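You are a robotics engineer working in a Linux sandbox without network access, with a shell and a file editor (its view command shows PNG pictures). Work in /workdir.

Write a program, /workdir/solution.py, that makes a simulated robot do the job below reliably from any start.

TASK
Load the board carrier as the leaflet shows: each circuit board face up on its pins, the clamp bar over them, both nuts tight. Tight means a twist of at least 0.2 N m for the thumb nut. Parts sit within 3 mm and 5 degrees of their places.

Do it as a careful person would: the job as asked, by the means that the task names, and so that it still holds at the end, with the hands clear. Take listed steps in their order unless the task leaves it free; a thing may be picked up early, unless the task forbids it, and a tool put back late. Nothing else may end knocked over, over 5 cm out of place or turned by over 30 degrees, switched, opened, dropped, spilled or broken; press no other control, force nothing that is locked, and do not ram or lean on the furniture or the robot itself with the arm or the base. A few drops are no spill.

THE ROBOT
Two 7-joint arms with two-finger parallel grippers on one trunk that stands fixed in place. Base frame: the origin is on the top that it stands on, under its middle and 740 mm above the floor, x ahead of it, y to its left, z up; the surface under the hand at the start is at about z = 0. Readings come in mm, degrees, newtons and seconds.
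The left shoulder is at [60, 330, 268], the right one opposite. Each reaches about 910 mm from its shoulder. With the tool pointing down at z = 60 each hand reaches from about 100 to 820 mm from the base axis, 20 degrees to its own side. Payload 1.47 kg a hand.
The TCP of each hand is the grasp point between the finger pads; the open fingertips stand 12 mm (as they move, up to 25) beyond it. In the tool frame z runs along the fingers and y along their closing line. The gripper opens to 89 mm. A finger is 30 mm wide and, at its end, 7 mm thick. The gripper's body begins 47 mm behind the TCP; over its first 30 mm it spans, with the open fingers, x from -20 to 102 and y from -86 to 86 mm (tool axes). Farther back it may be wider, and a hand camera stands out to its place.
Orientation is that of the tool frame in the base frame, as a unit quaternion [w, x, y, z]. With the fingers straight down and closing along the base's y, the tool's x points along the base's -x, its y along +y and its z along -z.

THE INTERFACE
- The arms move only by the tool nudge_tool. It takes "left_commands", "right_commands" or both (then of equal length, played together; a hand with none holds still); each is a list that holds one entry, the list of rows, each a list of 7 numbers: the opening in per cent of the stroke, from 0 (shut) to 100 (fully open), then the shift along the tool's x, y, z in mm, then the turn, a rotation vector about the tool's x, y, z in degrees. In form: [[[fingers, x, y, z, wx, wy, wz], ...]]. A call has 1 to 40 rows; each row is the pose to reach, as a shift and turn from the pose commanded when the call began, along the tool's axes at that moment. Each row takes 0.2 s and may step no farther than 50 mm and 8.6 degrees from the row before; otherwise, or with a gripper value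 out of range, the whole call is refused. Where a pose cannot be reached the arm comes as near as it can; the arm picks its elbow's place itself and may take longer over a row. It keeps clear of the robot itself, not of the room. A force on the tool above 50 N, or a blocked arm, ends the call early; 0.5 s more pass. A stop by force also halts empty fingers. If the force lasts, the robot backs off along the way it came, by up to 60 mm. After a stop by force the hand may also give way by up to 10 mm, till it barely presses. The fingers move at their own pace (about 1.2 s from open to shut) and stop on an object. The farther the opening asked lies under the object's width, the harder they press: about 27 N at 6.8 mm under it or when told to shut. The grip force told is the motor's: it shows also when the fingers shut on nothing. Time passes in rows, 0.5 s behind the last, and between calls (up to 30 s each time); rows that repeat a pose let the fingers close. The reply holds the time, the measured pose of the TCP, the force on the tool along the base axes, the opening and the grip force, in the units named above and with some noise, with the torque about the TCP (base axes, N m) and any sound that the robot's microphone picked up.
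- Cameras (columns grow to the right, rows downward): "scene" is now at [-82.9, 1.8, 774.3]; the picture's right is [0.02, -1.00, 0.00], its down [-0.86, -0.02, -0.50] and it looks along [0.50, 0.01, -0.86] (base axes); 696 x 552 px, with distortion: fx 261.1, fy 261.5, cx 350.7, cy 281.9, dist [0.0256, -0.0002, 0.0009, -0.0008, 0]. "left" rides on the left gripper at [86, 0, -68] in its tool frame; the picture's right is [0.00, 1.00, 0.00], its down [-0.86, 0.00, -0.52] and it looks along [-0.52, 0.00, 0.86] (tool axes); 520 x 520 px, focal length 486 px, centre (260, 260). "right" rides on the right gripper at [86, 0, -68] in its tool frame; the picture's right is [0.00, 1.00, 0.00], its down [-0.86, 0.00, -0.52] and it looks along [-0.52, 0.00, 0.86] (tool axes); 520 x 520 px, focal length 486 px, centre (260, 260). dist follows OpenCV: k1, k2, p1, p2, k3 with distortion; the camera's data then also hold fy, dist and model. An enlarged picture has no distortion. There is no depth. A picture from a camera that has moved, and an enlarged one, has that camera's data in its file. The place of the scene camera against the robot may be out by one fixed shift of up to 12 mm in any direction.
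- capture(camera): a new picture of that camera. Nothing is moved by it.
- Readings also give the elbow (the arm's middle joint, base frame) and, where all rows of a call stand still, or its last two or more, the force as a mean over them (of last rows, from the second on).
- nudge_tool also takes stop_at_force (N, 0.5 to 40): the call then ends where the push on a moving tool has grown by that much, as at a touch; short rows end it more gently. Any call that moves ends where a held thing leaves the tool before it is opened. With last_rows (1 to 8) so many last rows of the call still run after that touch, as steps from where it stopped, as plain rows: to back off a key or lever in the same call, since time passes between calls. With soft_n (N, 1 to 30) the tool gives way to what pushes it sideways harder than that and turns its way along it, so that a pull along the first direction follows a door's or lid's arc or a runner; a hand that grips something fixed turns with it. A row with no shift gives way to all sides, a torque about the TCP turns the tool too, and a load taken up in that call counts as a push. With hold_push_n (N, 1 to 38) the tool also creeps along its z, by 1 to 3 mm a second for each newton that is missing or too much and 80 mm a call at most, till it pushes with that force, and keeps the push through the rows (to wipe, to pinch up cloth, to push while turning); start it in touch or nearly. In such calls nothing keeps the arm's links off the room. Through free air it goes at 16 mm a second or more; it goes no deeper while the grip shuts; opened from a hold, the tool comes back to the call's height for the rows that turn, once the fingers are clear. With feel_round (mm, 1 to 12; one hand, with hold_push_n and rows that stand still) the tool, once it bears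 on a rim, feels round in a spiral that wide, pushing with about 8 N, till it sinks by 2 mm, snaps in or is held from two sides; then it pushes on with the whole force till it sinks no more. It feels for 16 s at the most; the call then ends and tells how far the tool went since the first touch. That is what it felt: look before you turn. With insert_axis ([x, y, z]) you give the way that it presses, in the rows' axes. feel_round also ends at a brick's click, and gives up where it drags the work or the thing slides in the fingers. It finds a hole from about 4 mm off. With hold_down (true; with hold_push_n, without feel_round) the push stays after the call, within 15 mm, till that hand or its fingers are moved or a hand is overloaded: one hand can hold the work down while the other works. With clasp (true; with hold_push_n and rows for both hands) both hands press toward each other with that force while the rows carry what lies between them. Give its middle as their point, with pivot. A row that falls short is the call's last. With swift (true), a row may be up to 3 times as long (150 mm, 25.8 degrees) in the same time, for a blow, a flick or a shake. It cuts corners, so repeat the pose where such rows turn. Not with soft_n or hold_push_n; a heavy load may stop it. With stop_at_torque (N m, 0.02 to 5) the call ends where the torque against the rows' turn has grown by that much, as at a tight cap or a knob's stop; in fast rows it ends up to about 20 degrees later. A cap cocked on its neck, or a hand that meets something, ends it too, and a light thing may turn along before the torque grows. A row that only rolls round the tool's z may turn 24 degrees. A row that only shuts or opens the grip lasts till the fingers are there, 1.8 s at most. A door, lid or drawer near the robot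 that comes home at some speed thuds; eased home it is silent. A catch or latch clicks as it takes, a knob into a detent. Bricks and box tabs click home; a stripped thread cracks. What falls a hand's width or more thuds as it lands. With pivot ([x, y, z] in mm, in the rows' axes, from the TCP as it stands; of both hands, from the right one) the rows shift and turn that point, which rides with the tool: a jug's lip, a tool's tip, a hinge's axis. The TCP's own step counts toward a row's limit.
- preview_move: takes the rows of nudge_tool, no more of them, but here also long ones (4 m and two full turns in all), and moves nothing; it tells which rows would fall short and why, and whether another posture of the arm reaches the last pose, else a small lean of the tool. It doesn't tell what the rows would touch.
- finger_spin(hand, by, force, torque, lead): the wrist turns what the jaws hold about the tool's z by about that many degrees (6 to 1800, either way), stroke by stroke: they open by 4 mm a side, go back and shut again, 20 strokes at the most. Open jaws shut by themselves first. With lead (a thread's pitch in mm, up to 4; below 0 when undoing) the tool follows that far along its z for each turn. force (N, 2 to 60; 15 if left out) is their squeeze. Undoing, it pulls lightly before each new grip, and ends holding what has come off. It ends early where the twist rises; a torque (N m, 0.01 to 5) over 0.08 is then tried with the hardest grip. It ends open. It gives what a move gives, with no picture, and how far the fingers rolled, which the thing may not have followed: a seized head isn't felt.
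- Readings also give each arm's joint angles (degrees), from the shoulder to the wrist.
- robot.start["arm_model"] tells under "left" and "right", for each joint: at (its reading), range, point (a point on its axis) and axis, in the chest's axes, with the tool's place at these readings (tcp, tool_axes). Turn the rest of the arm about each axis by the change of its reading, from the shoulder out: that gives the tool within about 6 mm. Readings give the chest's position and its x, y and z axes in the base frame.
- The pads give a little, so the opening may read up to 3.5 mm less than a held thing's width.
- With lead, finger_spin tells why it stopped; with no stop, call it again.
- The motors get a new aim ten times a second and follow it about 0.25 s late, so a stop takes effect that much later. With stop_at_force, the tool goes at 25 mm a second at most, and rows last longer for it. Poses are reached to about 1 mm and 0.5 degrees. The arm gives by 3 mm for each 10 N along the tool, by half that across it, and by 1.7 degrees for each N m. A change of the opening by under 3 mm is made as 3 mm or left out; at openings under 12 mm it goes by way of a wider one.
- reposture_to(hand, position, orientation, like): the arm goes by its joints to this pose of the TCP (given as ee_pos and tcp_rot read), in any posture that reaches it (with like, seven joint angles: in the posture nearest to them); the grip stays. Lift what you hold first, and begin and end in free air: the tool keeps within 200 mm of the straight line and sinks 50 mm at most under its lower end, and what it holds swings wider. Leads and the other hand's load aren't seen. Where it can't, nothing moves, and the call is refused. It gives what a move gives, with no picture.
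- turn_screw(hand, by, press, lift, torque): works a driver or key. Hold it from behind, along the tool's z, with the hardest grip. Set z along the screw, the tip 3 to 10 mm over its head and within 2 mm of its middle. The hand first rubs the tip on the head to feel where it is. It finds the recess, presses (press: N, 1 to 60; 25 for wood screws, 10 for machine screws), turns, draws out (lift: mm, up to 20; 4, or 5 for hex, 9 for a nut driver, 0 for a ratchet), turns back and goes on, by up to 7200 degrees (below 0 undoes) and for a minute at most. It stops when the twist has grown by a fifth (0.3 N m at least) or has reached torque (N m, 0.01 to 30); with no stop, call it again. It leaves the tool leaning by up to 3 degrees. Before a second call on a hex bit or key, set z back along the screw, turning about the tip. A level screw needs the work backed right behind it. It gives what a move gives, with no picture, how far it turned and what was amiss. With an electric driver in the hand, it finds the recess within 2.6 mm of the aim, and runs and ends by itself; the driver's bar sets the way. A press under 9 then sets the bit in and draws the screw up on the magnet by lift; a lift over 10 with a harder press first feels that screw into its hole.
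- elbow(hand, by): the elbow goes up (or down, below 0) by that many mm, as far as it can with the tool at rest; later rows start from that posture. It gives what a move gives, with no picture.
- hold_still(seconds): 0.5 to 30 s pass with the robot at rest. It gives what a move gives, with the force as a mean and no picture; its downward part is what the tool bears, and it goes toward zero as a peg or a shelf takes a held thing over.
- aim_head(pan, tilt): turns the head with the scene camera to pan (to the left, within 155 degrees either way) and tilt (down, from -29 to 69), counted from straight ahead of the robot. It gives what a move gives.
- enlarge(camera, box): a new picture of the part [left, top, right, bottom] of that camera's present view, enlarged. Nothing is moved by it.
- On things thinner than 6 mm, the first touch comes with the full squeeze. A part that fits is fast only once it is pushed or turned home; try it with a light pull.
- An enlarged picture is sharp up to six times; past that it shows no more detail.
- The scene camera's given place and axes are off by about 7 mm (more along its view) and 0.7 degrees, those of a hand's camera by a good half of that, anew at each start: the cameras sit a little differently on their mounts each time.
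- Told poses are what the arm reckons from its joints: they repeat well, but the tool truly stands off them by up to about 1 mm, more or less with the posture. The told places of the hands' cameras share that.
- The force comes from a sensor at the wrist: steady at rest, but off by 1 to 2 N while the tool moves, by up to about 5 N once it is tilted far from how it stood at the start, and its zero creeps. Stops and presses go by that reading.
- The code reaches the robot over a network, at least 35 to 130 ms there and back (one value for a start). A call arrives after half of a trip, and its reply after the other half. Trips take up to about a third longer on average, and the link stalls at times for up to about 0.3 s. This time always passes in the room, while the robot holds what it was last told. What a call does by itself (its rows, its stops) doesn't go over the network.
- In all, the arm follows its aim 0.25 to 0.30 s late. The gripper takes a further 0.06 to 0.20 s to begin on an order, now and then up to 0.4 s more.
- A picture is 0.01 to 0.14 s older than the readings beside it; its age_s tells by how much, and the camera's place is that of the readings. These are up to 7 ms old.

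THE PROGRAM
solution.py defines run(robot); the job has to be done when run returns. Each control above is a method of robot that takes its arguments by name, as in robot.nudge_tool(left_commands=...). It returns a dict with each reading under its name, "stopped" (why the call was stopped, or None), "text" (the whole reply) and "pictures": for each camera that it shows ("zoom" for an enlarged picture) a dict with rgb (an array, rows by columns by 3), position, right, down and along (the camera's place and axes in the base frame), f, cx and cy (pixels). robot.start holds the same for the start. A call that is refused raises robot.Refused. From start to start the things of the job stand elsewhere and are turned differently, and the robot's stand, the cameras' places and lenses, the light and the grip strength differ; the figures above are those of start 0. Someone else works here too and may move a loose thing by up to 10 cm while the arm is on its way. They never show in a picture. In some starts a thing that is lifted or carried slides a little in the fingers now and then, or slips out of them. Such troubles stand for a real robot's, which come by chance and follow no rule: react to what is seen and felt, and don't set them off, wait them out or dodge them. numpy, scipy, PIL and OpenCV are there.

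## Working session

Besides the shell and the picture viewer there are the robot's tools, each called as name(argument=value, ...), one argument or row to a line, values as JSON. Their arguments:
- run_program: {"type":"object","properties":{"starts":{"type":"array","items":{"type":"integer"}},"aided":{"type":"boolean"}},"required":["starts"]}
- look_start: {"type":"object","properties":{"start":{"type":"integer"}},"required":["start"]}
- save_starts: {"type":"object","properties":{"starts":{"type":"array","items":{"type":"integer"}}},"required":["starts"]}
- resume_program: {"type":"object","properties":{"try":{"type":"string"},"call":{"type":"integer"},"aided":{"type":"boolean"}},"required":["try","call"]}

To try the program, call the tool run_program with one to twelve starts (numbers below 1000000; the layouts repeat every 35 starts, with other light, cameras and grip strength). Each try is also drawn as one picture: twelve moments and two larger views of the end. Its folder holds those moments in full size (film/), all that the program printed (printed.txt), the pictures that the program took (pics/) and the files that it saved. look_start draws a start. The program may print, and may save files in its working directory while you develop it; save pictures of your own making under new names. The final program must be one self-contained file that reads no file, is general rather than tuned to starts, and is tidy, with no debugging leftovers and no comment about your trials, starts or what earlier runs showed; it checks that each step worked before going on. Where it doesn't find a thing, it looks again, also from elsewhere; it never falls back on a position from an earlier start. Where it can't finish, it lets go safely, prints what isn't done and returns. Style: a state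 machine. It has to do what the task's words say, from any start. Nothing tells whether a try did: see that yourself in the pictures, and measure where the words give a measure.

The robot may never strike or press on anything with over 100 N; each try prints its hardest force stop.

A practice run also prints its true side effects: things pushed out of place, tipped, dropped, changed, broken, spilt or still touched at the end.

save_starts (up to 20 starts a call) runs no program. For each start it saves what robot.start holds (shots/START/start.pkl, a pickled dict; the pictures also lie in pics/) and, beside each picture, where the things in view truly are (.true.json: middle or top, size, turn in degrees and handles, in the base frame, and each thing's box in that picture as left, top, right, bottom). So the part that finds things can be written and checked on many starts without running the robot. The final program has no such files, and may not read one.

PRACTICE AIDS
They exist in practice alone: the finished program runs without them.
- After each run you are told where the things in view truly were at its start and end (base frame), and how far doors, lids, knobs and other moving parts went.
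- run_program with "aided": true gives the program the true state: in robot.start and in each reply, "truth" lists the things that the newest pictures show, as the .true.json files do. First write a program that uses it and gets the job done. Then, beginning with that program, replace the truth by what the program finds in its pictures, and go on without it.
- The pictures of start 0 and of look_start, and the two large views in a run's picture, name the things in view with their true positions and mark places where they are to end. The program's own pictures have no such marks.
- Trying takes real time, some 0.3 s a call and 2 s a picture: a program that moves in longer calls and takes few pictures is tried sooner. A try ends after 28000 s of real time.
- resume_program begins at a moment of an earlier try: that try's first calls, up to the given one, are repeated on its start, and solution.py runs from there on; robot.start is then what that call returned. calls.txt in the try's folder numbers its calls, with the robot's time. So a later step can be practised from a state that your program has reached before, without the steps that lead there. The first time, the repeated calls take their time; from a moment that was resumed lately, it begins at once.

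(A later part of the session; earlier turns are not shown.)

run_program(
  starts=[213,222,223,224,227,229,233,234,237,238,239,240],
  aided=true,
)

```text
start 213: the program ran to its end; ended at 888 s after 534 calls; force stops 0; side effects: none; picture: runs/032_start213/film.png
truly, at the start (base frame, mm): board carrier middle [273.0, -31.0, 20.0], turned -97.0 degrees; narrow circuit board middle [459.0, 322.0, 16.0], turned -84.0 degrees; large circuit board middle [203.0, -283.0, 16.0], turned -105.0 degrees; small circuit board middle [364.0, 312.0, 16.0], turned -84.0 degrees; square circuit board middle [468.0, 239.0, 16.0], turned -84.0 degrees; square circuit board middle [295.0, -308.0, 16.0], turned 75.0 degrees; narrow circuit board middle [181.0, -364.0, 16.0], turned 75.0 degrees; large circuit board middle [373.0, 228.0, 16.0], turned 96.0 degrees; small circuit board middle [273.0, -389.0, 16.0], turned 75.0 degrees; clamp bar middle [461.0, -122.0, 6.0], turned -94.0 degrees; thumb nut middle [513.0, 81.0, 9.0], turned -126.0 degrees; thumb nut middle [527.0, -342.0, 9.0], turned 161.0 degrees; board rest middle [416.0, 275.0, 8.0], turned -84.0 degrees; leaflet middle [669.0, -37.0, 133.0], turned -90.0 degrees; board rest middle [238.0, -336.0, 8.0], turned -105.0 degrees
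truly, at the end (base frame, mm): board carrier middle [273.0, -31.0, 20.0], turned -97.0 degrees; narrow circuit board middle [331.0, 72.0, 22.0], turned -97.0 degrees; large circuit board middle [322.0, 3.0, 22.0], turned -97.0 degrees; small circuit board middle [303.0, -66.0, 22.0], turned -97.0 degrees; square circuit board middle [294.0, -135.0, 22.0], turned -97.0 degrees; square circuit board middle [253.0, 73.0, 22.0], turned 83.0 degrees; narrow circuit board middle [234.0, 5.0, 22.0], turned 83.0 degrees; large circuit board middle [225.0, -64.0, 22.0], turned 83.0 degrees; small circuit board middle [228.0, -135.0, 22.0], turned 83.0 degrees; clamp bar middle [274.0, -31.0, 29.0], turned -97.0 degrees; thumb nut middle [291.0, 114.0, 44.0], turned 49.0 degrees; thumb nut middle [256.0, -176.0, 43.0], turned -144.0 degrees
approach: the narrow board on pad 6 seems out of reach
grasp: the left hand fell short: None
carry: dropped
approach: the first nut isn't where it was
carry: dropped
grasp: the first nut has been moved
carry: dropped
The carrier is loaded.

start 222: the program ran to its end; ended at 809 s after 489 calls; force stops 0; side effects: none; picture: runs/032_start222/film.png
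truly, at the start (base frame, mm): board carrier middle [349.0, 30.0, 20.0], turned -91.0 degrees; narrow circuit board middle [416.0, 370.0, 16.0], turned -104.0 degrees; large circuit board middle [344.0, -227.0, 16.0], turned -122.0 degrees; small circuit board middle [323.0, 393.0, 16.0], turned -104.0 degrees; square circuit board middle [396.0, 288.0, 16.0], turned -104.0 degrees; square circuit board middle [426.0, -277.0, 16.0], turned 58.0 degrees; narrow circuit board middle [300.0, -298.0, 16.0], turned 58.0 degrees; large circuit board middle [303.0, 311.0, 16.0], turned 76.0 degrees; small circuit board middle [382.0, -348.0, 16.0], turned 58.0 degrees; clamp bar middle [476.0, 25.0, 6.0], turned -90.0 degrees; thumb nut middle [515.0, 269.0, 9.0], turned 112.0 degrees; thumb nut middle [524.0, -54.0, 9.0], turned -39.0 degrees; board rest middle [359.0, 341.0, 8.0], turned -104.0 degrees; board rest middle [363.0, -288.0, 8.0], turned -122.0 degrees; leaflet middle [655.0, 25.0, 133.0], turned -90.0 degrees
truly, at the end (base frame, mm): board carrier middle [348.0, 30.0, 20.0], turned -91.0 degrees; narrow circuit board middle [395.0, 138.0, 22.0], turned -91.0 degrees; large circuit board middle [393.0, 68.0, 22.0], turned -91.0 degrees; small circuit board middle [381.0, -2.0, 22.0], turned -91.0 degrees; square circuit board middle [379.0, -71.0, 22.0], turned -91.0 degrees; square circuit board middle [318.0, 131.0, 22.0], turned 89.0 degrees; narrow circuit board middle [305.0, 62.0, 22.0], turned 89.0 degrees; large circuit board middle [304.0, -8.0, 22.0], turned 89.0 degrees; small circuit board middle [314.0, -78.0, 22.0], turned 89.0 degrees; clamp bar middle [349.0, 30.0, 28.0], turned 89.0 degrees; thumb nut middle [351.0, 176.0, 43.0],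 turned 114.0 degrees; thumb nut middle [345.0, -116.0, 43.0], turned -55.0 degrees
carry: dropped
carry: dropped
carry: dropped
The carrier is loaded.

start 223: the program ran to its end; ended at 828 s after 538 calls; force stops 0; side effects: none; picture: runs/032_start223/film.png
truly, at the start (base frame, mm): board carrier middle [326.0, 88.0, 20.0], turned -89.0 degrees; narrow circuit board middle [441.0, 450.0, 16.0], turned -67.0 degrees; large circuit board middle [389.0, -144.0, 16.0], turned -91.0 degrees; small circuit board middle [353.0, 412.0, 16.0], turned -67.0 degrees; square circuit board middle [474.0, 373.0, 16.0], turned -67.0 degrees; square circuit board middle [485.0, -146.0, 16.0], turned 89.0 degrees; narrow circuit board middle [388.0, -228.0, 16.0], turned 89.0 degrees; large circuit board middle [386.0, 335.0, 16.0], turned 113.0 degrees; small circuit board middle [484.0, -230.0, 16.0], turned 89.0 degrees; clamp bar middle [458.0, 80.0, 6.0], turned -90.0 degrees; thumb nut middle [253.0, 336.0, 9.0], turned -66.0 degrees; thumb nut middle [520.0, -14.0, 9.0], turned 179.0 degrees; board rest middle [413.0, 393.0, 8.0], turned -67.0 degrees; board rest middle [437.0, -187.0, 8.0], turned -91.0 degrees; leaflet middle [659.0, 118.0, 133.0], turned -90.0 degrees
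truly, at the end (base frame, mm): board carrier middle [326.0, 88.0, 20.0], turned -89.0 degrees; narrow circuit board middle [368.0, 198.0, 22.0], turned -89.0 degrees; large circuit board middle [370.0, 128.0, 22.0], turned -89.0 degrees; small circuit board middle [360.0, 57.0, 22.0], turned -89.0 degrees; square circuit board middle [361.0, -12.0, 22.0], turned -89.0 degrees; square circuit board middle [291.0, 189.0, 22.0], turned 91.0 degrees; narrow circuit board middle [282.0, 119.0, 22.0], turned 91.0 degrees; large circuit board middle [283.0, 48.0, 22.0], turned 91.0 degrees; small circuit board middle [295.0, -21.0, 22.0], turned 91.0 degrees; clamp bar middle [326.0, 88.0, 29.0], turned -89.0 degrees; thumb nut middle [324.0, 234.0, 45.0], turned 25.0 degrees; thumb nut middle [495.0, -114.0, 17.0], turned -28.0 degrees; leaflet middle [659.0, 118.0, 133.0], turned -90.0 degrees
carry: dropped
carry: dropped
carry: dropped
approach: the second nut isn't where it was
approach: the second nut isn't where it was
approach: the second nut seems out of reach
approach: the second nut isn't where it was
approach: the second nut isn't where it was
approach: the second nut seems out of reach
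approach: the second nut isn't where it was
approach: the second nut isn't where it was
hunt: the second nut isn't seen anywhere
approach: the second nut isn't where it was
approach: the second nut isn't where it was
approach: the second nut seems out of reach
Not done: the second nut isn't in place; the first nut isn't tight

start 224: the program ran to its end; ended at 741 s after 457 calls; force stops 0; side effects: none; picture: runs/032_start224/film.png
truly, at the start (base frame, mm): board carrier middle [326.0, 58.0, 20.0], turned -90.0 degrees; narrow circuit board middle [358.0, 370.0, 16.0], turned -95.0 degrees; large circuit board middle [210.0, -228.0, 16.0], turned -68.0 degrees; small circuit board middle [263.0, 379.0, 16.0], turned -95.0 degrees; square circuit board middle [350.0, 286.0, 16.0], turned -95.0 degrees; square circuit board middle [299.0, -192.0, 16.0], turned 112.0 degrees; narrow circuit board middle [241.0, -306.0, 16.0], turned 112.0 degrees; large circuit board middle [255.0, 295.0, 16.0], turned 85.0 degrees; small circuit board middle [331.0, -270.0, 16.0], turned 112.0 degrees; clamp bar middle [462.0, 56.0, 6.0], turned 95.0 degrees; thumb nut middle [512.0, 383.0, 9.0], turned 39.0 degrees; thumb nut middle [554.0, -186.0, 9.0], turned -46.0 degrees; leaflet middle [611.0, 79.0, 133.0], turned -90.0 degrees; board rest middle [270.0, -249.0, 8.0], turned -68.0 degrees; board rest middle [307.0, 333.0, 8.0], turned -95.0 degrees
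truly, at the end (base frame, mm): board carrier middle [326.0, 58.0, 20.0], turned -90.0 degrees; narrow circuit board middle [370.0, 167.0, 22.0], turned -90.0 degrees; large circuit board middle [370.0, 97.0, 22.0], turned -90.0 degrees; small circuit board middle [359.0, 28.0, 22.0], turned -90.0 degrees; square circuit board middle [360.0, -43.0, 22.0], turned -90.0 degrees; square circuit board middle [293.0, 159.0, 22.0], turned 90.0 degrees; narrow circuit board middle [282.0, 89.0, 22.0], turned 90.0 degrees; large circuit board middle [283.0, 19.0, 22.0], turned 90.0 degrees; small circuit board middle [294.0, -50.0, 22.0], turned 90.0 degrees; clamp bar middle [327.0, 58.0, 28.0], turned 90.0 degrees; thumb nut middle [326.0, 204.0, 43.0], turned 57.0 degrees; thumb nut middle [326.0, -88.0, 43.0], turned 132.0 degrees; leaflet middle [611.0, 79.0, 133.0], turned -90.0 degrees
carry: dropped
approach: the first nut isn't where it was
carry: dropped
carry: dropped
The carrier is loaded.

start 227: the program ran to its end; ended at 1189 s after 722 calls; force stops 0; side effects: none; picture: runs/032_start227/film.png
truly, at the start (base frame, mm): board carrier middle [282.0, -28.0, 20.0], turned -97.0 degrees; narrow circuit board middle [289.0, 338.0, 16.0], turned -85.0 degrees; large circuit board middle [308.0, -276.0, 16.0], turned -115.0 degrees; small circuit board middle [193.0, 329.0, 16.0], turned -85.0 degrees; square circuit board middle [296.0, 254.0, 16.0], turned -85.0 degrees; square circuit board middle [396.0, -317.0, 16.0], turned 65.0 degrees; narrow circuit board middle [273.0, -352.0, 16.0], turned 65.0 degrees; large circuit board middle [201.0, 246.0, 16.0], turned 95.0 degrees; small circuit board middle [360.0, -393.0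, 16.0], turned 65.0 degrees; clamp bar middle [500.0, -122.0, 6.0], turned 94.0 degrees; thumb nut middle [419.0, 298.0, 9.0], turned 15.0 degrees; thumb nut middle [573.0, -327.0, 9.0], turned 153.0 degrees; leaflet middle [641.0, -52.0, 133.0], turned -91.0 degrees; board rest middle [334.0, -334.0, 8.0], turned -115.0 degrees; board rest middle [245.0, 292.0, 8.0], turned -85.0 degrees
truly, at the end (base frame, mm): board carrier middle [282.0, -28.0, 20.0], turned -97.0 degrees; narrow circuit board middle [339.0, 75.0, 22.0], turned -97.0 degrees; large circuit board middle [330.0, 6.0, 22.0], turned -97.0 degrees; small circuit board middle [311.0, -63.0, 22.0], turned -97.0 degrees; square circuit board middle [302.0, -132.0, 22.0], turned -97.0 degrees; square circuit board middle [262.0, 77.0, 22.0], turned 83.0 degrees; narrow circuit board middle [242.0, 9.0, 22.0], turned 83.0 degrees; large circuit board middle [233.0, -61.0, 22.0], turned 83.0 degrees; small circuit board middle [236.0, -132.0, 22.0], turned 83.0 degrees; clamp bar middle [282.0, -27.0, 29.0], turned 83.0 degrees; thumb nut middle [300.0, 117.0, 43.0], turned -110.0 degrees; thumb nut middle [264.0, -173.0, 43.0], turned 126.0 degrees
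carry: the right arm was stopped: stopped (right hand): the held thing left the tool; the commanded pose is now the measured one
carry: dropped
carry: dropped
approach: the first nut seems out of reach
carry: dropped
approach: the second nut isn't where it was
grasp: the second nut has been moved
approach: the second nut isn't where it was
approach: the second nut isn't where it was
grasp: the second nut has been moved
approach: the second nut seems out of reach
The carrier is loaded.

start 229: the program ran to its end; ended at 800 s after 536 calls; force stops 0; side effects: none; picture: runs/032_start229/film.png
truly, at the start (base frame, mm): board carrier middle [285.0, 17.0, 20.0], turned -83.0 degrees; narrow circuit board middle [321.0, 339.0, 16.0], turned -87.0 degrees; large circuit board middle [275.0, -217.0, 16.0], turned -88.0 degrees; small circuit board middle [225.0, 333.0, 16.0], turned -87.0 degrees; square circuit board middle [326.0, 255.0, 16.0], turned -87.0 degrees; square circuit board middle [371.0, -213.0, 16.0], turned 92.0 degrees; narrow circuit board middle [278.0, -301.0, 16.0], turned 92.0 degrees; large circuit board middle [230.0, 249.0, 16.0], turned 93.0 degrees; small circuit board middle [374.0, -297.0, 16.0], turned 92.0 degrees; clamp bar middle [444.0, 47.0, 6.0], turned -89.0 degrees; thumb nut middle [468.0, 365.0, 9.0], turned 3.0 degrees; thumb nut middle [277.0, -390.0, 9.0], turned 22.0 degrees; leaflet middle [607.0, -11.0, 133.0], turned -94.0 degrees; board rest middle [325.0, -257.0, 8.0], turned -88.0 degrees; board rest middle [275.0, 294.0, 8.0], turned -87.0 degrees
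truly, at the end (base frame, mm): board carrier middle [285.0, 17.0, 20.0], turned -83.0 degrees; narrow circuit board middle [315.0, 131.0, 22.0], turned -83.0 degrees; large circuit board middle [323.0, 62.0, 22.0], turned -83.0 degrees; small circuit board middle [322.0, -9.0, 22.0], turned -83.0 degrees; square circuit board middle [330.0, -79.0, 22.0], turned -83.0 degrees; square circuit board middle [240.0, 114.0, 22.0], turned 97.0 degrees; narrow circuit board middle [238.0, 43.0, 22.0], turned 97.0 degrees; large circuit board middle [246.0, -26.0, 22.0], turned 97.0 degrees; small circuit board middle [266.0, -94.0, 22.0], turned 97.0 degrees; clamp bar middle [285.0, 17.0, 29.0], turned -83.0 degrees; thumb nut middle [267.0, 162.0, 45.0], turned 142.0 degrees; thumb nut middle [378.0, -324.0, 17.0], turned -128.0 degrees
carry: dropped
carry: dropped
grasp: the first nut has been moved
approach: the first nut isn't where it was
carry: dropped
approach: the second nut seems out of reach
approach: the second nut seems out of reach
approach: the second nut seems out of reach
approach: the second nut seems out of reach
approach: the second nut seems out of reach
approach: the second nut seems out of reach
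hunt: the second nut isn't seen anywhere
approach: the second nut seems out of reach
approach: the second nut seems out of reach
approach: the second nut seems out of reach
approach: the second nut seems out of reach
approach: the second nut seems out of reach
Not done: the second nut isn't in place; the first nut isn't tight

start 233: the program ran to its end; ended at 624 s after 435 calls; force stops 0; side effects: none; picture: runs/032_start233/film.png
truly, at the start (base frame, mm): board carrier middle [302.0, 113.0, 20.0], turned -95.0 degrees; narrow circuit board middle [326.0, 456.0, 16.0], turned -77.0 degrees; large circuit board middle [214.0, -137.0, 16.0], turned -108.0 degrees; square circuit board middle [345.0, 374.0, 16.0], turned -77.0 degrees; square circuit board middle [305.0, -166.0, 16.0], turned 72.0 degrees; narrow circuit board middle [188.0, -217.0, 16.0], turned 72.0 degrees; large circuit board middle [252.0, 352.0, 16.0], turned 103.0 degrees; small circuit board middle [279.0, -246.0, 16.0], turned 72.0 degrees; clamp bar middle [462.0, 274.0, 6.0], turned -86.0 degrees; thumb nut middle [519.0, 325.0, 9.0], turned -102.0 degrees; thumb nut middle [448.0, 45.0, 9.0], turned -175.0 degrees; leaflet middle [621.0, 72.0, 133.0], turned -87.0 degrees; board rest middle [289.0, 404.0, 8.0], turned -77.0 degrees; board rest middle [247.0, -192.0, 8.0], turned -108.0 degrees
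truly, at the end (base frame, mm): board carrier middle [302.0, 113.0, 20.0], turned -95.0 degrees; narrow circuit board middle [355.0, 217.0, 22.0], turned -95.0 degrees; large circuit board middle [350.0, 148.0, 22.0], turned -95.0 degrees; small circuit board middle [333.0, 79.0, 22.0], turned -95.0 degrees; square circuit board middle [327.0, 9.0, 22.0], turned -95.0 degrees; square circuit board middle [278.0, 216.0, 22.0], turned 85.0 degrees; narrow circuit board middle [261.0, 147.0, 22.0], turned 85.0 degrees; large circuit board middle [255.0, 77.0, 22.0], turned 85.0 degrees; small circuit board middle [261.0, 6.0, 22.0], turned 85.0 degrees; clamp bar middle [426.0, 171.0, 6.0], turned -93.0 degrees; thumb nut middle [519.0, 325.0, 9.0], turned -102.0 degrees; thumb nut middle [470.0, 43.0, 9.0], turned -133.0 degrees
carry: the left arm was stopped: stopped (left hand): the held thing left the tool; the commanded pose is now the measured one
grasp: the right hand fell short: stopped in row 5 (right hand): the held thing left the tool; the commanded pose is now the measured one
grasp: the left hand fell short: stopped in row 6 (left hand): the held thing left the tool; the commanded pose is now the measured one
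carry: dropped
approach: the clamp bar seems out of reach
approach: the clamp bar seems out of reach
approach: the clamp bar seems out of reach
approach: the clamp bar seems out of reach
approach: the clamp bar seems out of reach
approach: the clamp bar seems out of reach
approach: the clamp bar seems out of reach
approach: the clamp bar seems out of reach
approach: the clamp bar seems out of reach
approach: the clamp bar seems out of reach
hunt: the clamp bar isn't seen anywhere
Not done: the clamp bar isn't in place; the first nut isn't in place; the second nut isn't in place

start 234: the program ran to its end; ended at 849 s after 541 calls; force stops 0; side effects: none; picture: runs/032_start234/film.png
truly, at the start (base frame, mm): board carrier middle [266.0, -16.0, 20.0], turned 90.0 degrees; narrow circuit board middle [294.0, 332.0, 16.0], turned -85.0 degrees; large circuit board middle [274.0, -288.0, 16.0], turned -116.0 degrees; small circuit board middle [198.0, 325.0, 16.0], turned -85.0 degrees; square circuit board middle [300.0, 249.0, 16.0], turned -85.0 degrees; square circuit board middle [360.0, -329.0, 16.0], turned 64.0 degrees; narrow circuit board middle [237.0, -363.0, 16.0], turned 64.0 degrees; large circuit board middle [205.0, 241.0, 16.0], turned 95.0 degrees; small circuit board middle [324.0, -405.0, 16.0], turned 64.0 degrees; clamp bar middle [450.0, 52.0, 6.0], turned -94.0 degrees; thumb nut middle [549.0, 244.0, 9.0], turned -26.0 degrees; thumb nut middle [459.0, -155.0, 9.0], turned -12.0 degrees; leaflet middle [631.0, -77.0, 133.0], turned -97.0 degrees; board rest middle [299.0, -346.0, 8.0], turned -116.0 degrees; board rest middle [249.0, 287.0, 8.0], turned -85.0 degrees
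truly, at the end (base frame, mm): board carrier middle [266.0, -16.0, 20.0], turned 90.0 degrees; narrow circuit board middle [223.0, -126.0, 22.0], turned 90.0 degrees; large circuit board middle [223.0, -56.0, 22.0], turned 90.0 degrees; small circuit board middle [233.0, 15.0, 22.0], turned 90.0 degrees; square circuit board middle [233.0, 85.0, 22.0], turned 90.0 degrees; square circuit board middle [299.0, -117.0, 22.0], turned -90.0 degrees; narrow circuit board middle [311.0, -47.0, 22.0], turned -90.0 degrees; large circuit board middle [310.0, 23.0, 22.0], turned -90.0 degrees; small circuit board middle [298.0, 93.0, 22.0], turned -90.0 degrees; clamp bar middle [266.0, -17.0, 29.0], turned -90.0 degrees; thumb nut middle [549.0, 244.0, 9.0], turned -26.0 degrees; thumb nut middle [308.0, -193.0, 12.0], turned 17.0 degrees
carry: the right arm was stopped: stopped (right hand): the held thing left the tool; the commanded pose is now the measured one
grasp: the narrow board on pad 1 isn't between the fingers
carry: the left arm was stopped: stopped (left hand): the held thing left the tool; the commanded pose is now the measured one
carry: the right arm was stopped: stopped (right hand): the held thing left the tool; the commanded pose is now the measured one
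carry: dropped
carry: dropped
approach: the first nut seems out of reach
approach: the first nut seems out of reach
approach: the first nut seems out of reach
approach: the first nut seems out of reach
approach: the first nut seems out of reach
approach: the first nut seems out of reach
hunt: the first nut isn't seen anywhere
approach: the first nut seems out of reach
approach: the first nut seems out of reach
approach: the first nut isn't where it was
approach: the first nut seems out of reach
approach: the first nut seems out of reach
Not done: the first nut isn't in place; the second nut isn't in place

start 237: the program ran to its end; ended at 849 s after 531 calls; force stops 0; side effects: none; picture: runs/032_start237/film.png
truly, at the start (base frame, mm): board carrier middle [273.0, 43.0, 20.0], turned -8.0 degrees; narrow circuit board middle [394.0, 442.0, 16.0], turned -87.0 degrees; large circuit board middle [316.0, -171.0, 16.0], turned -105.0 degrees; small circuit board middle [298.0, 437.0, 16.0], turned -87.0 degrees; square circuit board middle [399.0, 358.0, 16.0], turned -87.0 degrees; square circuit board middle [409.0, -196.0, 16.0], turned 75.0 degrees; narrow circuit board middle [295.0, -253.0, 16.0], turned 75.0 degrees; large circuit board middle [303.0, 353.0, 16.0], turned 93.0 degrees; small circuit board middle [388.0, -277.0, 16.0], turned 75.0 degrees; clamp bar middle [476.0, 75.0, 6.0], turned -90.0 degrees; thumb nut middle [273.0, 254.0, 9.0], turned 142.0 degrees; thumb nut middle [183.0, -159.0, 9.0], turned -24.0 degrees; board rest middle [349.0, 398.0, 8.0], turned -87.0 degrees; board rest middle [352.0, -224.0, 8.0], turned -105.0 degrees; leaflet middle [638.0, -55.0, 133.0], turned -83.0 degrees
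truly, at the end (base frame, mm): board carrier middle [273.0, 43.0, 20.0], turned -8.0 degrees; narrow circuit board middle [172.0, 102.0, 22.0], turned -8.0 degrees; large circuit board middle [241.0, 92.0, 22.0], turned -8.0 degrees; small circuit board middle [309.0, 71.0, 22.0], turned -8.0 degrees; square circuit board middle [378.0, 61.0, 22.0], turned -8.0 degrees; square circuit board middle [168.0, 25.0, 22.0], turned 172.0 degrees; narrow circuit board middle [236.0, 4.0, 22.0], turned 172.0 degrees; large circuit board middle [305.0, -6.0, 22.0], turned 172.0 degrees; small circuit board middle [376.0, -6.0, 22.0], turned 172.0 degrees; clamp bar middle [273.0, 43.0, 29.0], turned -8.0 degrees; thumb nut middle [273.0, 254.0, 9.0], turned 142.0 degrees; thumb nut middle [179.0, 163.0, 9.0], turned 120.0 degrees
carry: dropped
carry: dropped
approach: the first nut seems out of reach
approach: the first nut seems out of reach
approach: the first nut seems out of reach
approach: the first nut seems out of reach
approach: the first nut seems out of reach
hunt: the first nut isn't seen anywhere
approach: the first nut seems out of reach
approach: the first nut seems out of reach
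approach: the first nut seems out of reach
approach: the first nut seems out of reach
hunt: the first nut isn't seen anywhere
approach: the first nut seems out of reach
Not done: the first nut isn't in place; the second nut isn't in place

start 238: the program ran to its end; ended at 821 s after 538 calls; force stops 0; side effects: none; picture: runs/032_start238/film.png
truly, at the start (base frame, mm): board carrier middle [343.0, 34.0, 20.0], turned -88.0 degrees; narrow circuit board middle [387.0, 377.0, 16.0], turned -88.0 degrees; large circuit board middle [203.0, -255.0, 16.0], turned -73.0 degrees; small circuit board middle [291.0, 373.0, 16.0], turned -88.0 degrees; square circuit board middle [390.0, 293.0, 16.0], turned -88.0 degrees; square circuit board middle [295.0, -227.0, 16.0], turned 107.0 degrees; narrow circuit board middle [228.0, -335.0, 16.0], turned 107.0 degrees; large circuit board middle [294.0, 289.0, 16.0], turned 92.0 degrees; small circuit board middle [319.0, -307.0, 16.0], turned 107.0 degrees; clamp bar middle [499.0, 74.0, 6.0], turned -100.0 degrees; thumb nut middle [475.0, 272.0, 9.0], turned 105.0 degrees; thumb nut middle [200.0, 23.0, 9.0], turned 80.0 degrees; board rest middle [341.0, 333.0, 8.0], turned -88.0 degrees; leaflet middle [665.0, 26.0, 133.0], turned -92.0 degrees; board rest middle [261.0, -281.0, 8.0], turned -73.0 degrees
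truly, at the end (base frame, mm): board carrier middle [343.0, 34.0, 20.0], turned -87.0 degrees; narrow circuit board middle [383.0, 145.0, 22.0], turned -88.0 degrees; large circuit board middle [386.0, 75.0, 22.0], turned -87.0 degrees; small circuit board middle [378.0, 5.0, 22.0], turned -87.0 degrees; square circuit board middle [381.0, -65.0, 22.0], turned -87.0 degrees; square circuit board middle [306.0, 133.0, 22.0], turned 92.0 degrees; narrow circuit board middle [298.0, 63.0, 22.0], turned 93.0 degrees; large circuit board middle [301.0, -7.0, 22.0], turned 92.0 degrees; small circuit board middle [315.0, -76.0, 22.0], turned 91.0 degrees; clamp bar middle [354.0, 58.0, 30.0], turned -90.0 degrees; thumb nut middle [475.0, 272.0, 9.0], turned 105.0 degrees; thumb nut middle [200.0, 23.0, 9.0], turned 80.0 degrees
carry: dropped
approach: the clamp bar isn't where it was
approach: the clamp bar isn't where it was
grasp: the clamp bar isn't between the fingers
grasp: the clamp bar has been moved
grasp: the clamp bar isn't between the fingers
approach: the clamp bar seems out of reach
approach: the clamp bar isn't where it was
hunt: the clamp bar isn't seen anywhere
approach: the clamp bar seems out of reach
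insert: the clamp bar has slipped out
turn_over: the left arm has no clear way
approach: the narrow board on pad 1 isn't where it was
Not done: the narrow board on pad 1 isn't in place; the large board on pad 2 isn't in place; the small board on pad 3 isn't in place; the square board on pad 4 isn't in place; the clamp bar isn't in place; the first nut isn't in place; the second nut isn't in place

start 239: the program ran to its end; ended at 946 s after 575 calls; force stops 0; side effects: none; picture: runs/032_start239/film.png
truly, at the start (base frame, mm): board carrier middle [203.0, -30.0, 20.0], turned 73.0 degrees; narrow circuit board middle [376.0, 341.0, 16.0], turned -78.0 degrees; large circuit board middle [308.0, -290.0, 16.0], turned -113.0 degrees; small circuit board middle [282.0, 321.0, 16.0], turned -78.0 degrees; square circuit board middle [394.0, 259.0, 16.0], turned -78.0 degrees; square circuit board middle [396.0, -327.0, 16.0], turned 67.0 degrees; narrow circuit board middle [275.0, -368.0, 16.0], turned 67.0 degrees; large circuit board middle [300.0, 239.0, 16.0], turned 102.0 degrees; small circuit board middle [364.0, -405.0, 16.0], turned 67.0 degrees; clamp bar middle [428.0, -7.0, 6.0], turned -79.0 degrees; thumb nut middle [536.0, -69.0, 9.0], turned -68.0 degrees; thumb nut middle [512.0, -210.0, 9.0], turned -63.0 degrees; board rest middle [338.0, 290.0, 8.0], turned -78.0 degrees; leaflet middle [667.0, -9.0, 133.0], turned -90.0 degrees; board rest middle [336.0, -347.0, 8.0], turned -113.0 degrees
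truly, at the end (base frame, mm): board carrier middle [203.0, -30.0, 20.0], turned 73.0 degrees; narrow circuit board middle [128.0, -121.0, 22.0], turned 73.0 degrees; large circuit board middle [149.0, -54.0, 22.0], turned 73.0 degrees; small circuit board middle [181.0, 10.0, 22.0], turned 72.0 degrees; square circuit board middle [201.0, 76.0, 22.0], turned 73.0 degrees; square circuit board middle [204.0, -136.0, 22.0], turned -108.0 degrees; narrow circuit board middle [235.0, -73.0, 22.0], turned -107.0 degrees; large circuit board middle [256.0, -6.0, 22.0], turned -107.0 degrees; small circuit board middle [267.0, 64.0, 22.0], turned -107.0 degrees; clamp bar middle [203.0, -31.0, 28.0], turned -108.0 degrees; thumb nut middle [247.0, 109.0, 43.0], turned 119.0 degrees; thumb nut middle [159.0, -169.0, 43.0], turned -162.0 degrees
carry: the left arm was stopped: stopped (left hand): the held thing left the tool; the commanded pose is now the measured one
carry: dropped
carry: dropped
grasp: the first nut has been moved
verify: the first nut isn't in its seat
carry: dropped
The carrier is loaded.

start 240: the program ran to its end; ended at 995 s after 606 calls; force stops 0; side effects: none; picture: runs/032_start240/film.png
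truly, at the start (base frame, mm): board carrier middle [337.0, 72.0, 20.0], turned -88.0 degrees; narrow circuit board middle [359.0, 387.0, 16.0], turned -119.0 degrees; large circuit board middle [231.0, -186.0, 16.0], turned -121.0 degrees; small circuit board middle [275.0, 433.0, 16.0], turned -119.0 degrees; square circuit board middle [319.0, 314.0, 16.0], turned -119.0 degrees; square circuit board middle [313.0, -235.0, 16.0], turned 59.0 degrees; narrow circuit board middle [187.0, -258.0, 16.0], turned 59.0 degrees; large circuit board middle [234.0, 360.0, 16.0], turned 61.0 degrees; small circuit board middle [270.0, -307.0, 16.0], turned 59.0 degrees; clamp bar middle [471.0, 11.0, 6.0], turned -87.0 degrees; thumb nut middle [478.0, 387.0, 9.0], turned -140.0 degrees; thumb nut middle [595.0, -188.0, 9.0], turned 81.0 degrees; leaflet middle [643.0, 74.0, 133.0], turned -84.0 degrees; board rest middle [297.0, 373.0, 8.0], turned -119.0 degrees; board rest middle [250.0, -246.0, 8.0], turned -121.0 degrees
truly, at the end (base frame, mm): board carrier middle [337.0, 72.0, 20.0], turned -89.0 degrees; narrow circuit board middle [378.0, 182.0, 22.0], turned -89.0 degrees; large circuit board middle [379.0, 112.0, 22.0], turned -89.0 degrees; small circuit board middle [371.0, 41.0, 22.0], turned -89.0 degrees; square circuit board middle [372.0, -28.0, 22.0], turned -88.0 degrees; square circuit board middle [301.0, 172.0, 22.0], turned 91.0 degrees; narrow circuit board middle [292.0, 102.0, 22.0], turned 91.0 degrees; large circuit board middle [294.0, 32.0, 22.0], turned 91.0 degrees; small circuit board middle [307.0, -38.0, 22.0], turned 91.0 degrees; clamp bar middle [337.0, 71.0, 29.0], turned -89.0 degrees; thumb nut middle [333.0, 218.0, 43.0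], turned -79.0 degrees; thumb nut middle [340.0, -74.0, 43.0], turned -178.0 degrees
carry: the right arm was stopped: stopped (right hand): the held thing left the tool; the commanded pose is now the measured one
carry: dropped
carry: dropped
approach: the first nut seems out of reach
carry: dropped
approach: the second nut isn't where it was
The carrier is loaded.
```

```bash
cd /workdir; for r in 213 222 223 224 227 229 233 234 237 238 239 240; do echo == $r; grep -A14 "^DROPPED" runs/032_start$r/log.txt | grep "DROPPED\|TRUTH" | cut -c1-120; done; echo; awk '/DROPPED second/{f=1} f' runs/032_start223/log.txt | grep -v "^   move\|^   grip\|^   roll\|fit carrier\|^   go\|RECOVER\|SURVEY\|LOCATE\|CHOOSE\|found" | cut -c1-200 | head -40
```

```text
== 213
DROPPED clamp bar [330.9 -59.  101.5] t 0.48827390285370054
   TRUTH  clamp bar [397.0, -79.0, 6.0] -97.0 180 [0.0, 12.0]
DROPPED first nut [345.7  96.9 117.6] t 0.7471386037757386
   TRUTH  thumb nut [314.0, 170.0, 13.0] 38.0 90 [-5.0, 30.0]
   TRUTH  thumb nut [527.0, -342.0, 9.0] 161.0 0 [0.0, 18.0]
DROPPED second nut [ 259.3 -176.3  129.7] t 0.8828374472208855
   TRUTH  thumb nut [291.0, 114.0, 45.0] 24.0 0 [36.0, 54.0]
   TRUTH  thumb nut [299.0, -180.0, 19.0] -156.0 0 [10.0, 28.0]
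== 222
DROPPED clamp bar [337.5  23.9 110.4] t 0.7208578987018125
   TRUTH  clamp bar [403.0, 48.0, 33.0] -87.0 19 [23.0, 43.0]
DROPPED first nut [486.6 239.8  99.8] t 0.12771061326948788
   TRUTH  thumb nut [579.0, 261.0, 9.0] 83.0 0 [0.0, 18.0]
   TRUTH  thumb nut [524.0, -54.0, 9.0] -39.0 0 [0.0, 18.0]
DROPPED second nut [ 360.1 -114.3  125.9] t 0.761758840230458
   TRUTH  thumb nut [351.0, 176.0, 45.0] 18.0 0 [36.0, 54.0]
   TRUTH  thumb nut [396.0, -111.0, 19.0] -58.0 0 [10.0, 28.0]
== 223
DROPPED clamp bar [355.2  85.7 116.8] t 0.5762326869345801
   TRUTH  clamp bar [373.0, 83.0, 34.0] -87.0 2 [21.0, 47.0]
DROPPED first nut [323.9 251.5 117.2] t 0.672504023166631
   TRUTH  thumb nut [325.0, 272.0, 9.0] -28.0 0 [0.0, 18.0]
   TRUTH  thumb nut [520.0, -14.0, 9.0] 179.0 0 [0.0, 18.0]
DROPPED second nut [401.8 -54.  107.2] t 0.3791755007288158
   TRUTH  thumb nut [324.0, 234.0, 45.0] 25.0 0 [36.0, 54.0]
   TRUTH  thumb nut [495.0, -114.0, 17.0] -28.0 90 [-1.0, 34.0]
== 224
DROPPED clamp bar [358.8  59.8 103.5] t 0.3501270552593392
   TRUTH  clamp bar [461.0, 68.0, 6.0] 92.0 180 [0.0, 12.0]
DROPPED first nut [364.9 212.4 108.3] t 0.4372596556228818
   TRUTH  thumb nut [418.0, 232.0, 13.0] 177.0 90 [-5.0, 30.0]
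   TRUTH  thumb nut [554.0, -186.0, 9.0] -46.0 0 [0.0, 18.0]
DROPPED second nut [ 396.  -161.8  129.4] t 0.6410815865024687
   TRUTH  thumb nut [326.0, 204.0, 45.0] 168.0 0 [36.0, 54.0]
   TRUTH  thumb nut [408.0, -172.0, 9.0] 54.0 0 [0.0, 18.0]
== 227
DROPPED clamp bar [355.2 -56.7 106.3] t 0.5346853497045932
   TRUTH  clamp bar [385.0, -64.0, 11.0] 83.0 21 [0.0, 21.0]
DROPPED first nut [302.1 118.4 117.7] t 0.7287476662981629
   TRUTH  thumb nut [354.0, 143.0, 13.0] 2.0 90 [-5.0, 30.0]
   TRUTH  thumb nut [573.0, -327.0, 9.0] 153.0 0 [0.0, 18.0]
DROPPED second nut [ 373.5 -196.6  136.8] t 0.5754793185058394
   TRUTH  thumb nut [300.0, 117.0, 45.0] -24.0 0 [36.0, 54.0]
   TRUTH  thumb nut [489.0, -359.0, 12.0] -121.0 58 [-8.0, 32.0]
== 229
DROPPED clamp bar [338.2  32.8 106.5] t 0.5588127793353763
   TRUTH  clamp bar [413.0, 34.0, 11.0] -93.0 173 [0.0, 23.0]
DROPPED first nut [352.6 188.3 122.1] t 0.5476096257220081
   TRUTH  thumb nut [438.0, 222.0, 13.0] -167.0 90 [-5.0, 30.0]
   TRUTH  thumb nut [277.0, -390.0, 9.0] 22.0 0 [0.0, 18.0]
DROPPED second nut [ 302.3 -361.6  117.1] t 0.21005465071776602
   TRUTH  thumb nut [267.0, 162.0, 45.0] 142.0 0 [36.0, 54.0]
   TRUTH  thumb nut [378.0, -324.0, 17.0] -128.0 90 [-1.0, 34.0]
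== 233
DROPPED clamp bar [379.4 161.6  98.9] t 0.35935154244296064
   TRUTH  clamp bar [426.0, 171.0, 6.0] -93.0 180 [0.0, 12.0]
== 234
DROPPED clamp bar [265.5 -18.  109.6] t 0.8950191951043415
   TRUTH  clamp bar [281.0, 1.0, 37.0] -90.0 35 [22.0, 52.0]
DROPPED first nut [ 282.4 -175.   119.8] t 0.7695432500159333
   TRUTH  thumb nut [549.0, 244.0, 9.0] -26.0 0 [0.0, 18.0]
   TRUTH  thumb nut [308.0, -193.0, 12.0] 17.0 58 [-8.0, 32.0]
== 237
DROPPED clamp bar [263.7  32.  111.6] t 0.7922999846849689
   TRUTH  clamp bar [292.0, 57.0, 33.0] -25.0 3 [20.0, 46.0]
DROPPED first nut [125.6  -2.3 136.2] t 0.6315362366298981
   TRUTH  thumb nut [273.0, 254.0, 9.0] 142.0 0 [0.0, 18.0]
   TRUTH  thumb nut [111.0, -69.0, 9.0] -25.0 180 [0.0, 18.0]
== 238
DROPPED clamp bar [334.1   7.7 110.4] t 0.9206288433396062
   TRUTH  clamp bar [356.0, 49.0, 37.0] -88.0 48 [23.0, 52.0]
== 239
DROPPED clamp bar [269.5 -18.1 115.5] t 0.5132569705284161
   TRUTH  clamp bar [384.0, -16.0, 6.0] -92.0 0 [0.0, 12.0]
DROPPED first nut [ 226.6 -197.7  130. ] t 0.6300955973650236
   TRUTH  thumb nut [536.0, -69.0, 9.0] -68.0 0 [0.0, 18.0]
   TRUTH  thumb nut [345.0, -181.0, 13.0] 113.0 90 [-5.0, 30.0]
DROPPED second nut [444.2   9.4 100.9] t 0.2263738257593154
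   TRUTH  thumb nut [489.0, 0.0, 13.0] -77.0 90 [-5.0, 30.0]
   TRUTH  thumb nut [159.0, -169.0, 45.0] -80.0 0 [36.0, 54.0]
== 240
DROPPED clamp bar [408.1  43.8 105.5] t 0.33690963657979434
   TRUTH  clamp bar [448.0, 34.0, 14.0] -88.0 90 [0.0, 28.0]
DROPPED first nut [352.7 225.9 118.7] t 0.5925308428700929
   TRUTH  thumb nut [352.0, 362.0, 17.0] -59.0 89 [2.0, 33.0]
   TRUTH  thumb nut [595.0, -188.0, 9.0] 81.0 0 [0.0, 18.0]
DROPPED second nut [ 515.9 -139.7  118. ] t 0.2102309046285496
   TRUTH  thumb nut [332.0, 218.0, 45.0] 7.0 0 [36.0, 54.0]
   TRUTH  thumb nut [408.0, -286.0, 9.0] 110.0 180 [0.0, 18.0]

DROPPED second nut [401.8 -54.  107.2] t 0.3791755007288158
carry: dropped
   TRUTH  thumb nut [324.0, 234.0, 45.0] 25.0 0 [36.0, 54.0]
   TRUTH  thumb nut [495.0, -114.0, 17.0] -28.0 90 [-1.0, 34.0]
STATE HUNT second nut t=494 call 325
   cands v077_right [('nut_on_its_side', 495, -111, 30, 0, 1.0, 1.0), ('nut_leaning', 501, -119, 21, 0, 0.92, 0.8), ('nut_leaning', 504, -123, 16, 0, 0.97, 0.78), ('nut_on_its_side', 484, -96, 47, 0, 
   fit nut_on_its_side v077_right [ 495.44 -111.35   30.11] yaw -118.46 tilt 0.00 score 1.00 seen 1.00
STATE APPROACH second nut t=501 call 329
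   pick [(5.9, 'right', (0, -28, 3), 1.1), (6.6, 'left', (0, -28, 3), 1.1)]
   cands v078_right [('nut_on_its_side', 490, -118, 28, 0, 0.81, 0.55), ('nut_on_its_side', 493, -114, 30, 0, 0.66, 0.53), ('nut_on_its_side', 506, -134, 57, 0, 0.36, 0.13), ('nut_on_its_side', 474, -
approach: the second nut isn't where it was
STATE HUNT second nut t=512 call 339
   cands v083_right [('nut_on_its_side', 496, -112, 29, 0, 1.0, 1.0), ('nut_on_its_side', 496, -112, 29, 0, 1.0, 1.0), ('nut_leaning', 498, -108, 29, 0, 0.66, 0.65), ('nut_on_its_side', 353, 27, 45, 0
   fit nut_on_its_side v083_right [ 495.75 -111.99   29.42] yaw -118.42 tilt 0.00 score 1.00 seen 1.00
STATE APPROACH second nut t=518 call 343
   pick [(9.1, 'right', (0, -15, 3), 7.1), (9.8, 'left', (0, -15, 3), 7.1), (11.4, 'right', (0, -28, 3), 1.6), (12.1, 'left', (0, -28, 3), 1.6)]
   cands v084_right [('nut_leaning', 492, -116, 26, 0, 0.86, 0.71), ('nut', 496, -112, 24, 0, 0.5, 0.4), ('nut_on_its_side', 482, -117, 21, 0, 0.62, 0.33), ('nut_on_its_side', 481, -118, 20, 0, 0.62, 
approach: the second nut isn't where it was
STATE HUNT second nut t=529 call 353
   cands v089_right [('nut_on_its_side', 495, -111, 29, 0, 0.94, 0.94), ('nut_on_its_side', 496, -111, 30, 0, 0.91, 0.91), ('nut_on_its_side', 499, -112, 43, 0, 0.83, 0.71), ('nut_on_its_side', 495, -
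   fit nut_on_its_side v089_right [ 495.15 -110.77   27.2 ] yaw 61.65 tilt 0.00 score 0.94 seen 1.00
STATE APPROACH second nut t=535 call 357
approach: the second nut seems out of reach
STATE HUNT second nut t=540 call 362
   cands v094_left [('nut_on_its_side', 490, -114, 42, 0, 0.82, 0.75), ('nut_leaning', 353, 78, 52, 0, 0.71, 0.71), ('nut_leaning', 353, 85, 46, 0, 0.66, 0.66), ('nut_leaning', 353, 74, 55, 0, 0.66, 0
   fit nut_on_its_side v094_left [ 490.19 -114.42   42.  ] yaw 62.66 tilt 0.00 score 0.75 seen 1.00
STATE APPROACH second nut t=546 call 366
   pick [(8.3, 'left', (0, -28, 3), 1.1), (8.9, 'right', (0, -28, 3), 1.1)]
   cands v095_left [('nut_on_its_side', 496, -112, 31, 0, 0.76, 0.76), ('nut_leaning', 498, -106, 29, 0, 0.64, 0.64), ('nut_leaning', 497, -110, 32, 0, 0.61, 0.61), ('nut_on_its_side', 496, -112, 31, 
   fit nut_on_its_side v095_left [ 496.15 -111.47   30.62] yaw -117.75 tilt 0.00 score 0.76 seen 1.00
STATE APPROACH second nut t=555 call 370
   pick [(11.9, 'right', (0, -15, 3), 4.7), (12.1, 'left', (0, -15, 3), 4.7)]
   cands v096_right [('nut_on_its_side', 483, -115, 23, 0, 0.61, 0.47), ('nut', 495, -114, 22, 0, 0.48, 0.39), ('nut_on_its_side', 499, -96, 44, 0, 0.61, 0.37), ('nut_leaning', 482, -81, 35, 0, 0.41, 
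approach: the second nut isn't where it was
STATE HUNT second nut t=569 call 382
   cands v101_right [('nut_on_its_side', 497, -110, 29, 0, 0.99, 0.98), ('nut_on_its_side', 497, -110, 29, 0, 0.98, 0.97), ('nut_on_its_side', 497, -110, 29, 0, 0.98, 0.97), ('nut_on_its_side', 497, -
   fit nut_on_its_side v101_right [ 498.98 -109.51   27.2 ] yaw -116.70 tilt 0.00 score 0.98 seen 1.00
STATE APPROACH second nut t=576 call 386
   pick [(9.1, 'right', (0, 0, 3), 7.3), (9.7, 'left', (0, 0, 3), 7.3)]
   cands v102_right [('nut_on_its_side', 495, -111, 30, 0, 0.8, 0.72), ('nut_leaning', 493, -114, 24, 0, 0.76, 0.6), ('nut_on_its_side', 484, -113, 26, 0, 0.55, 0.5), ('nut_leaning', 503, -99, 49, 0, 
```

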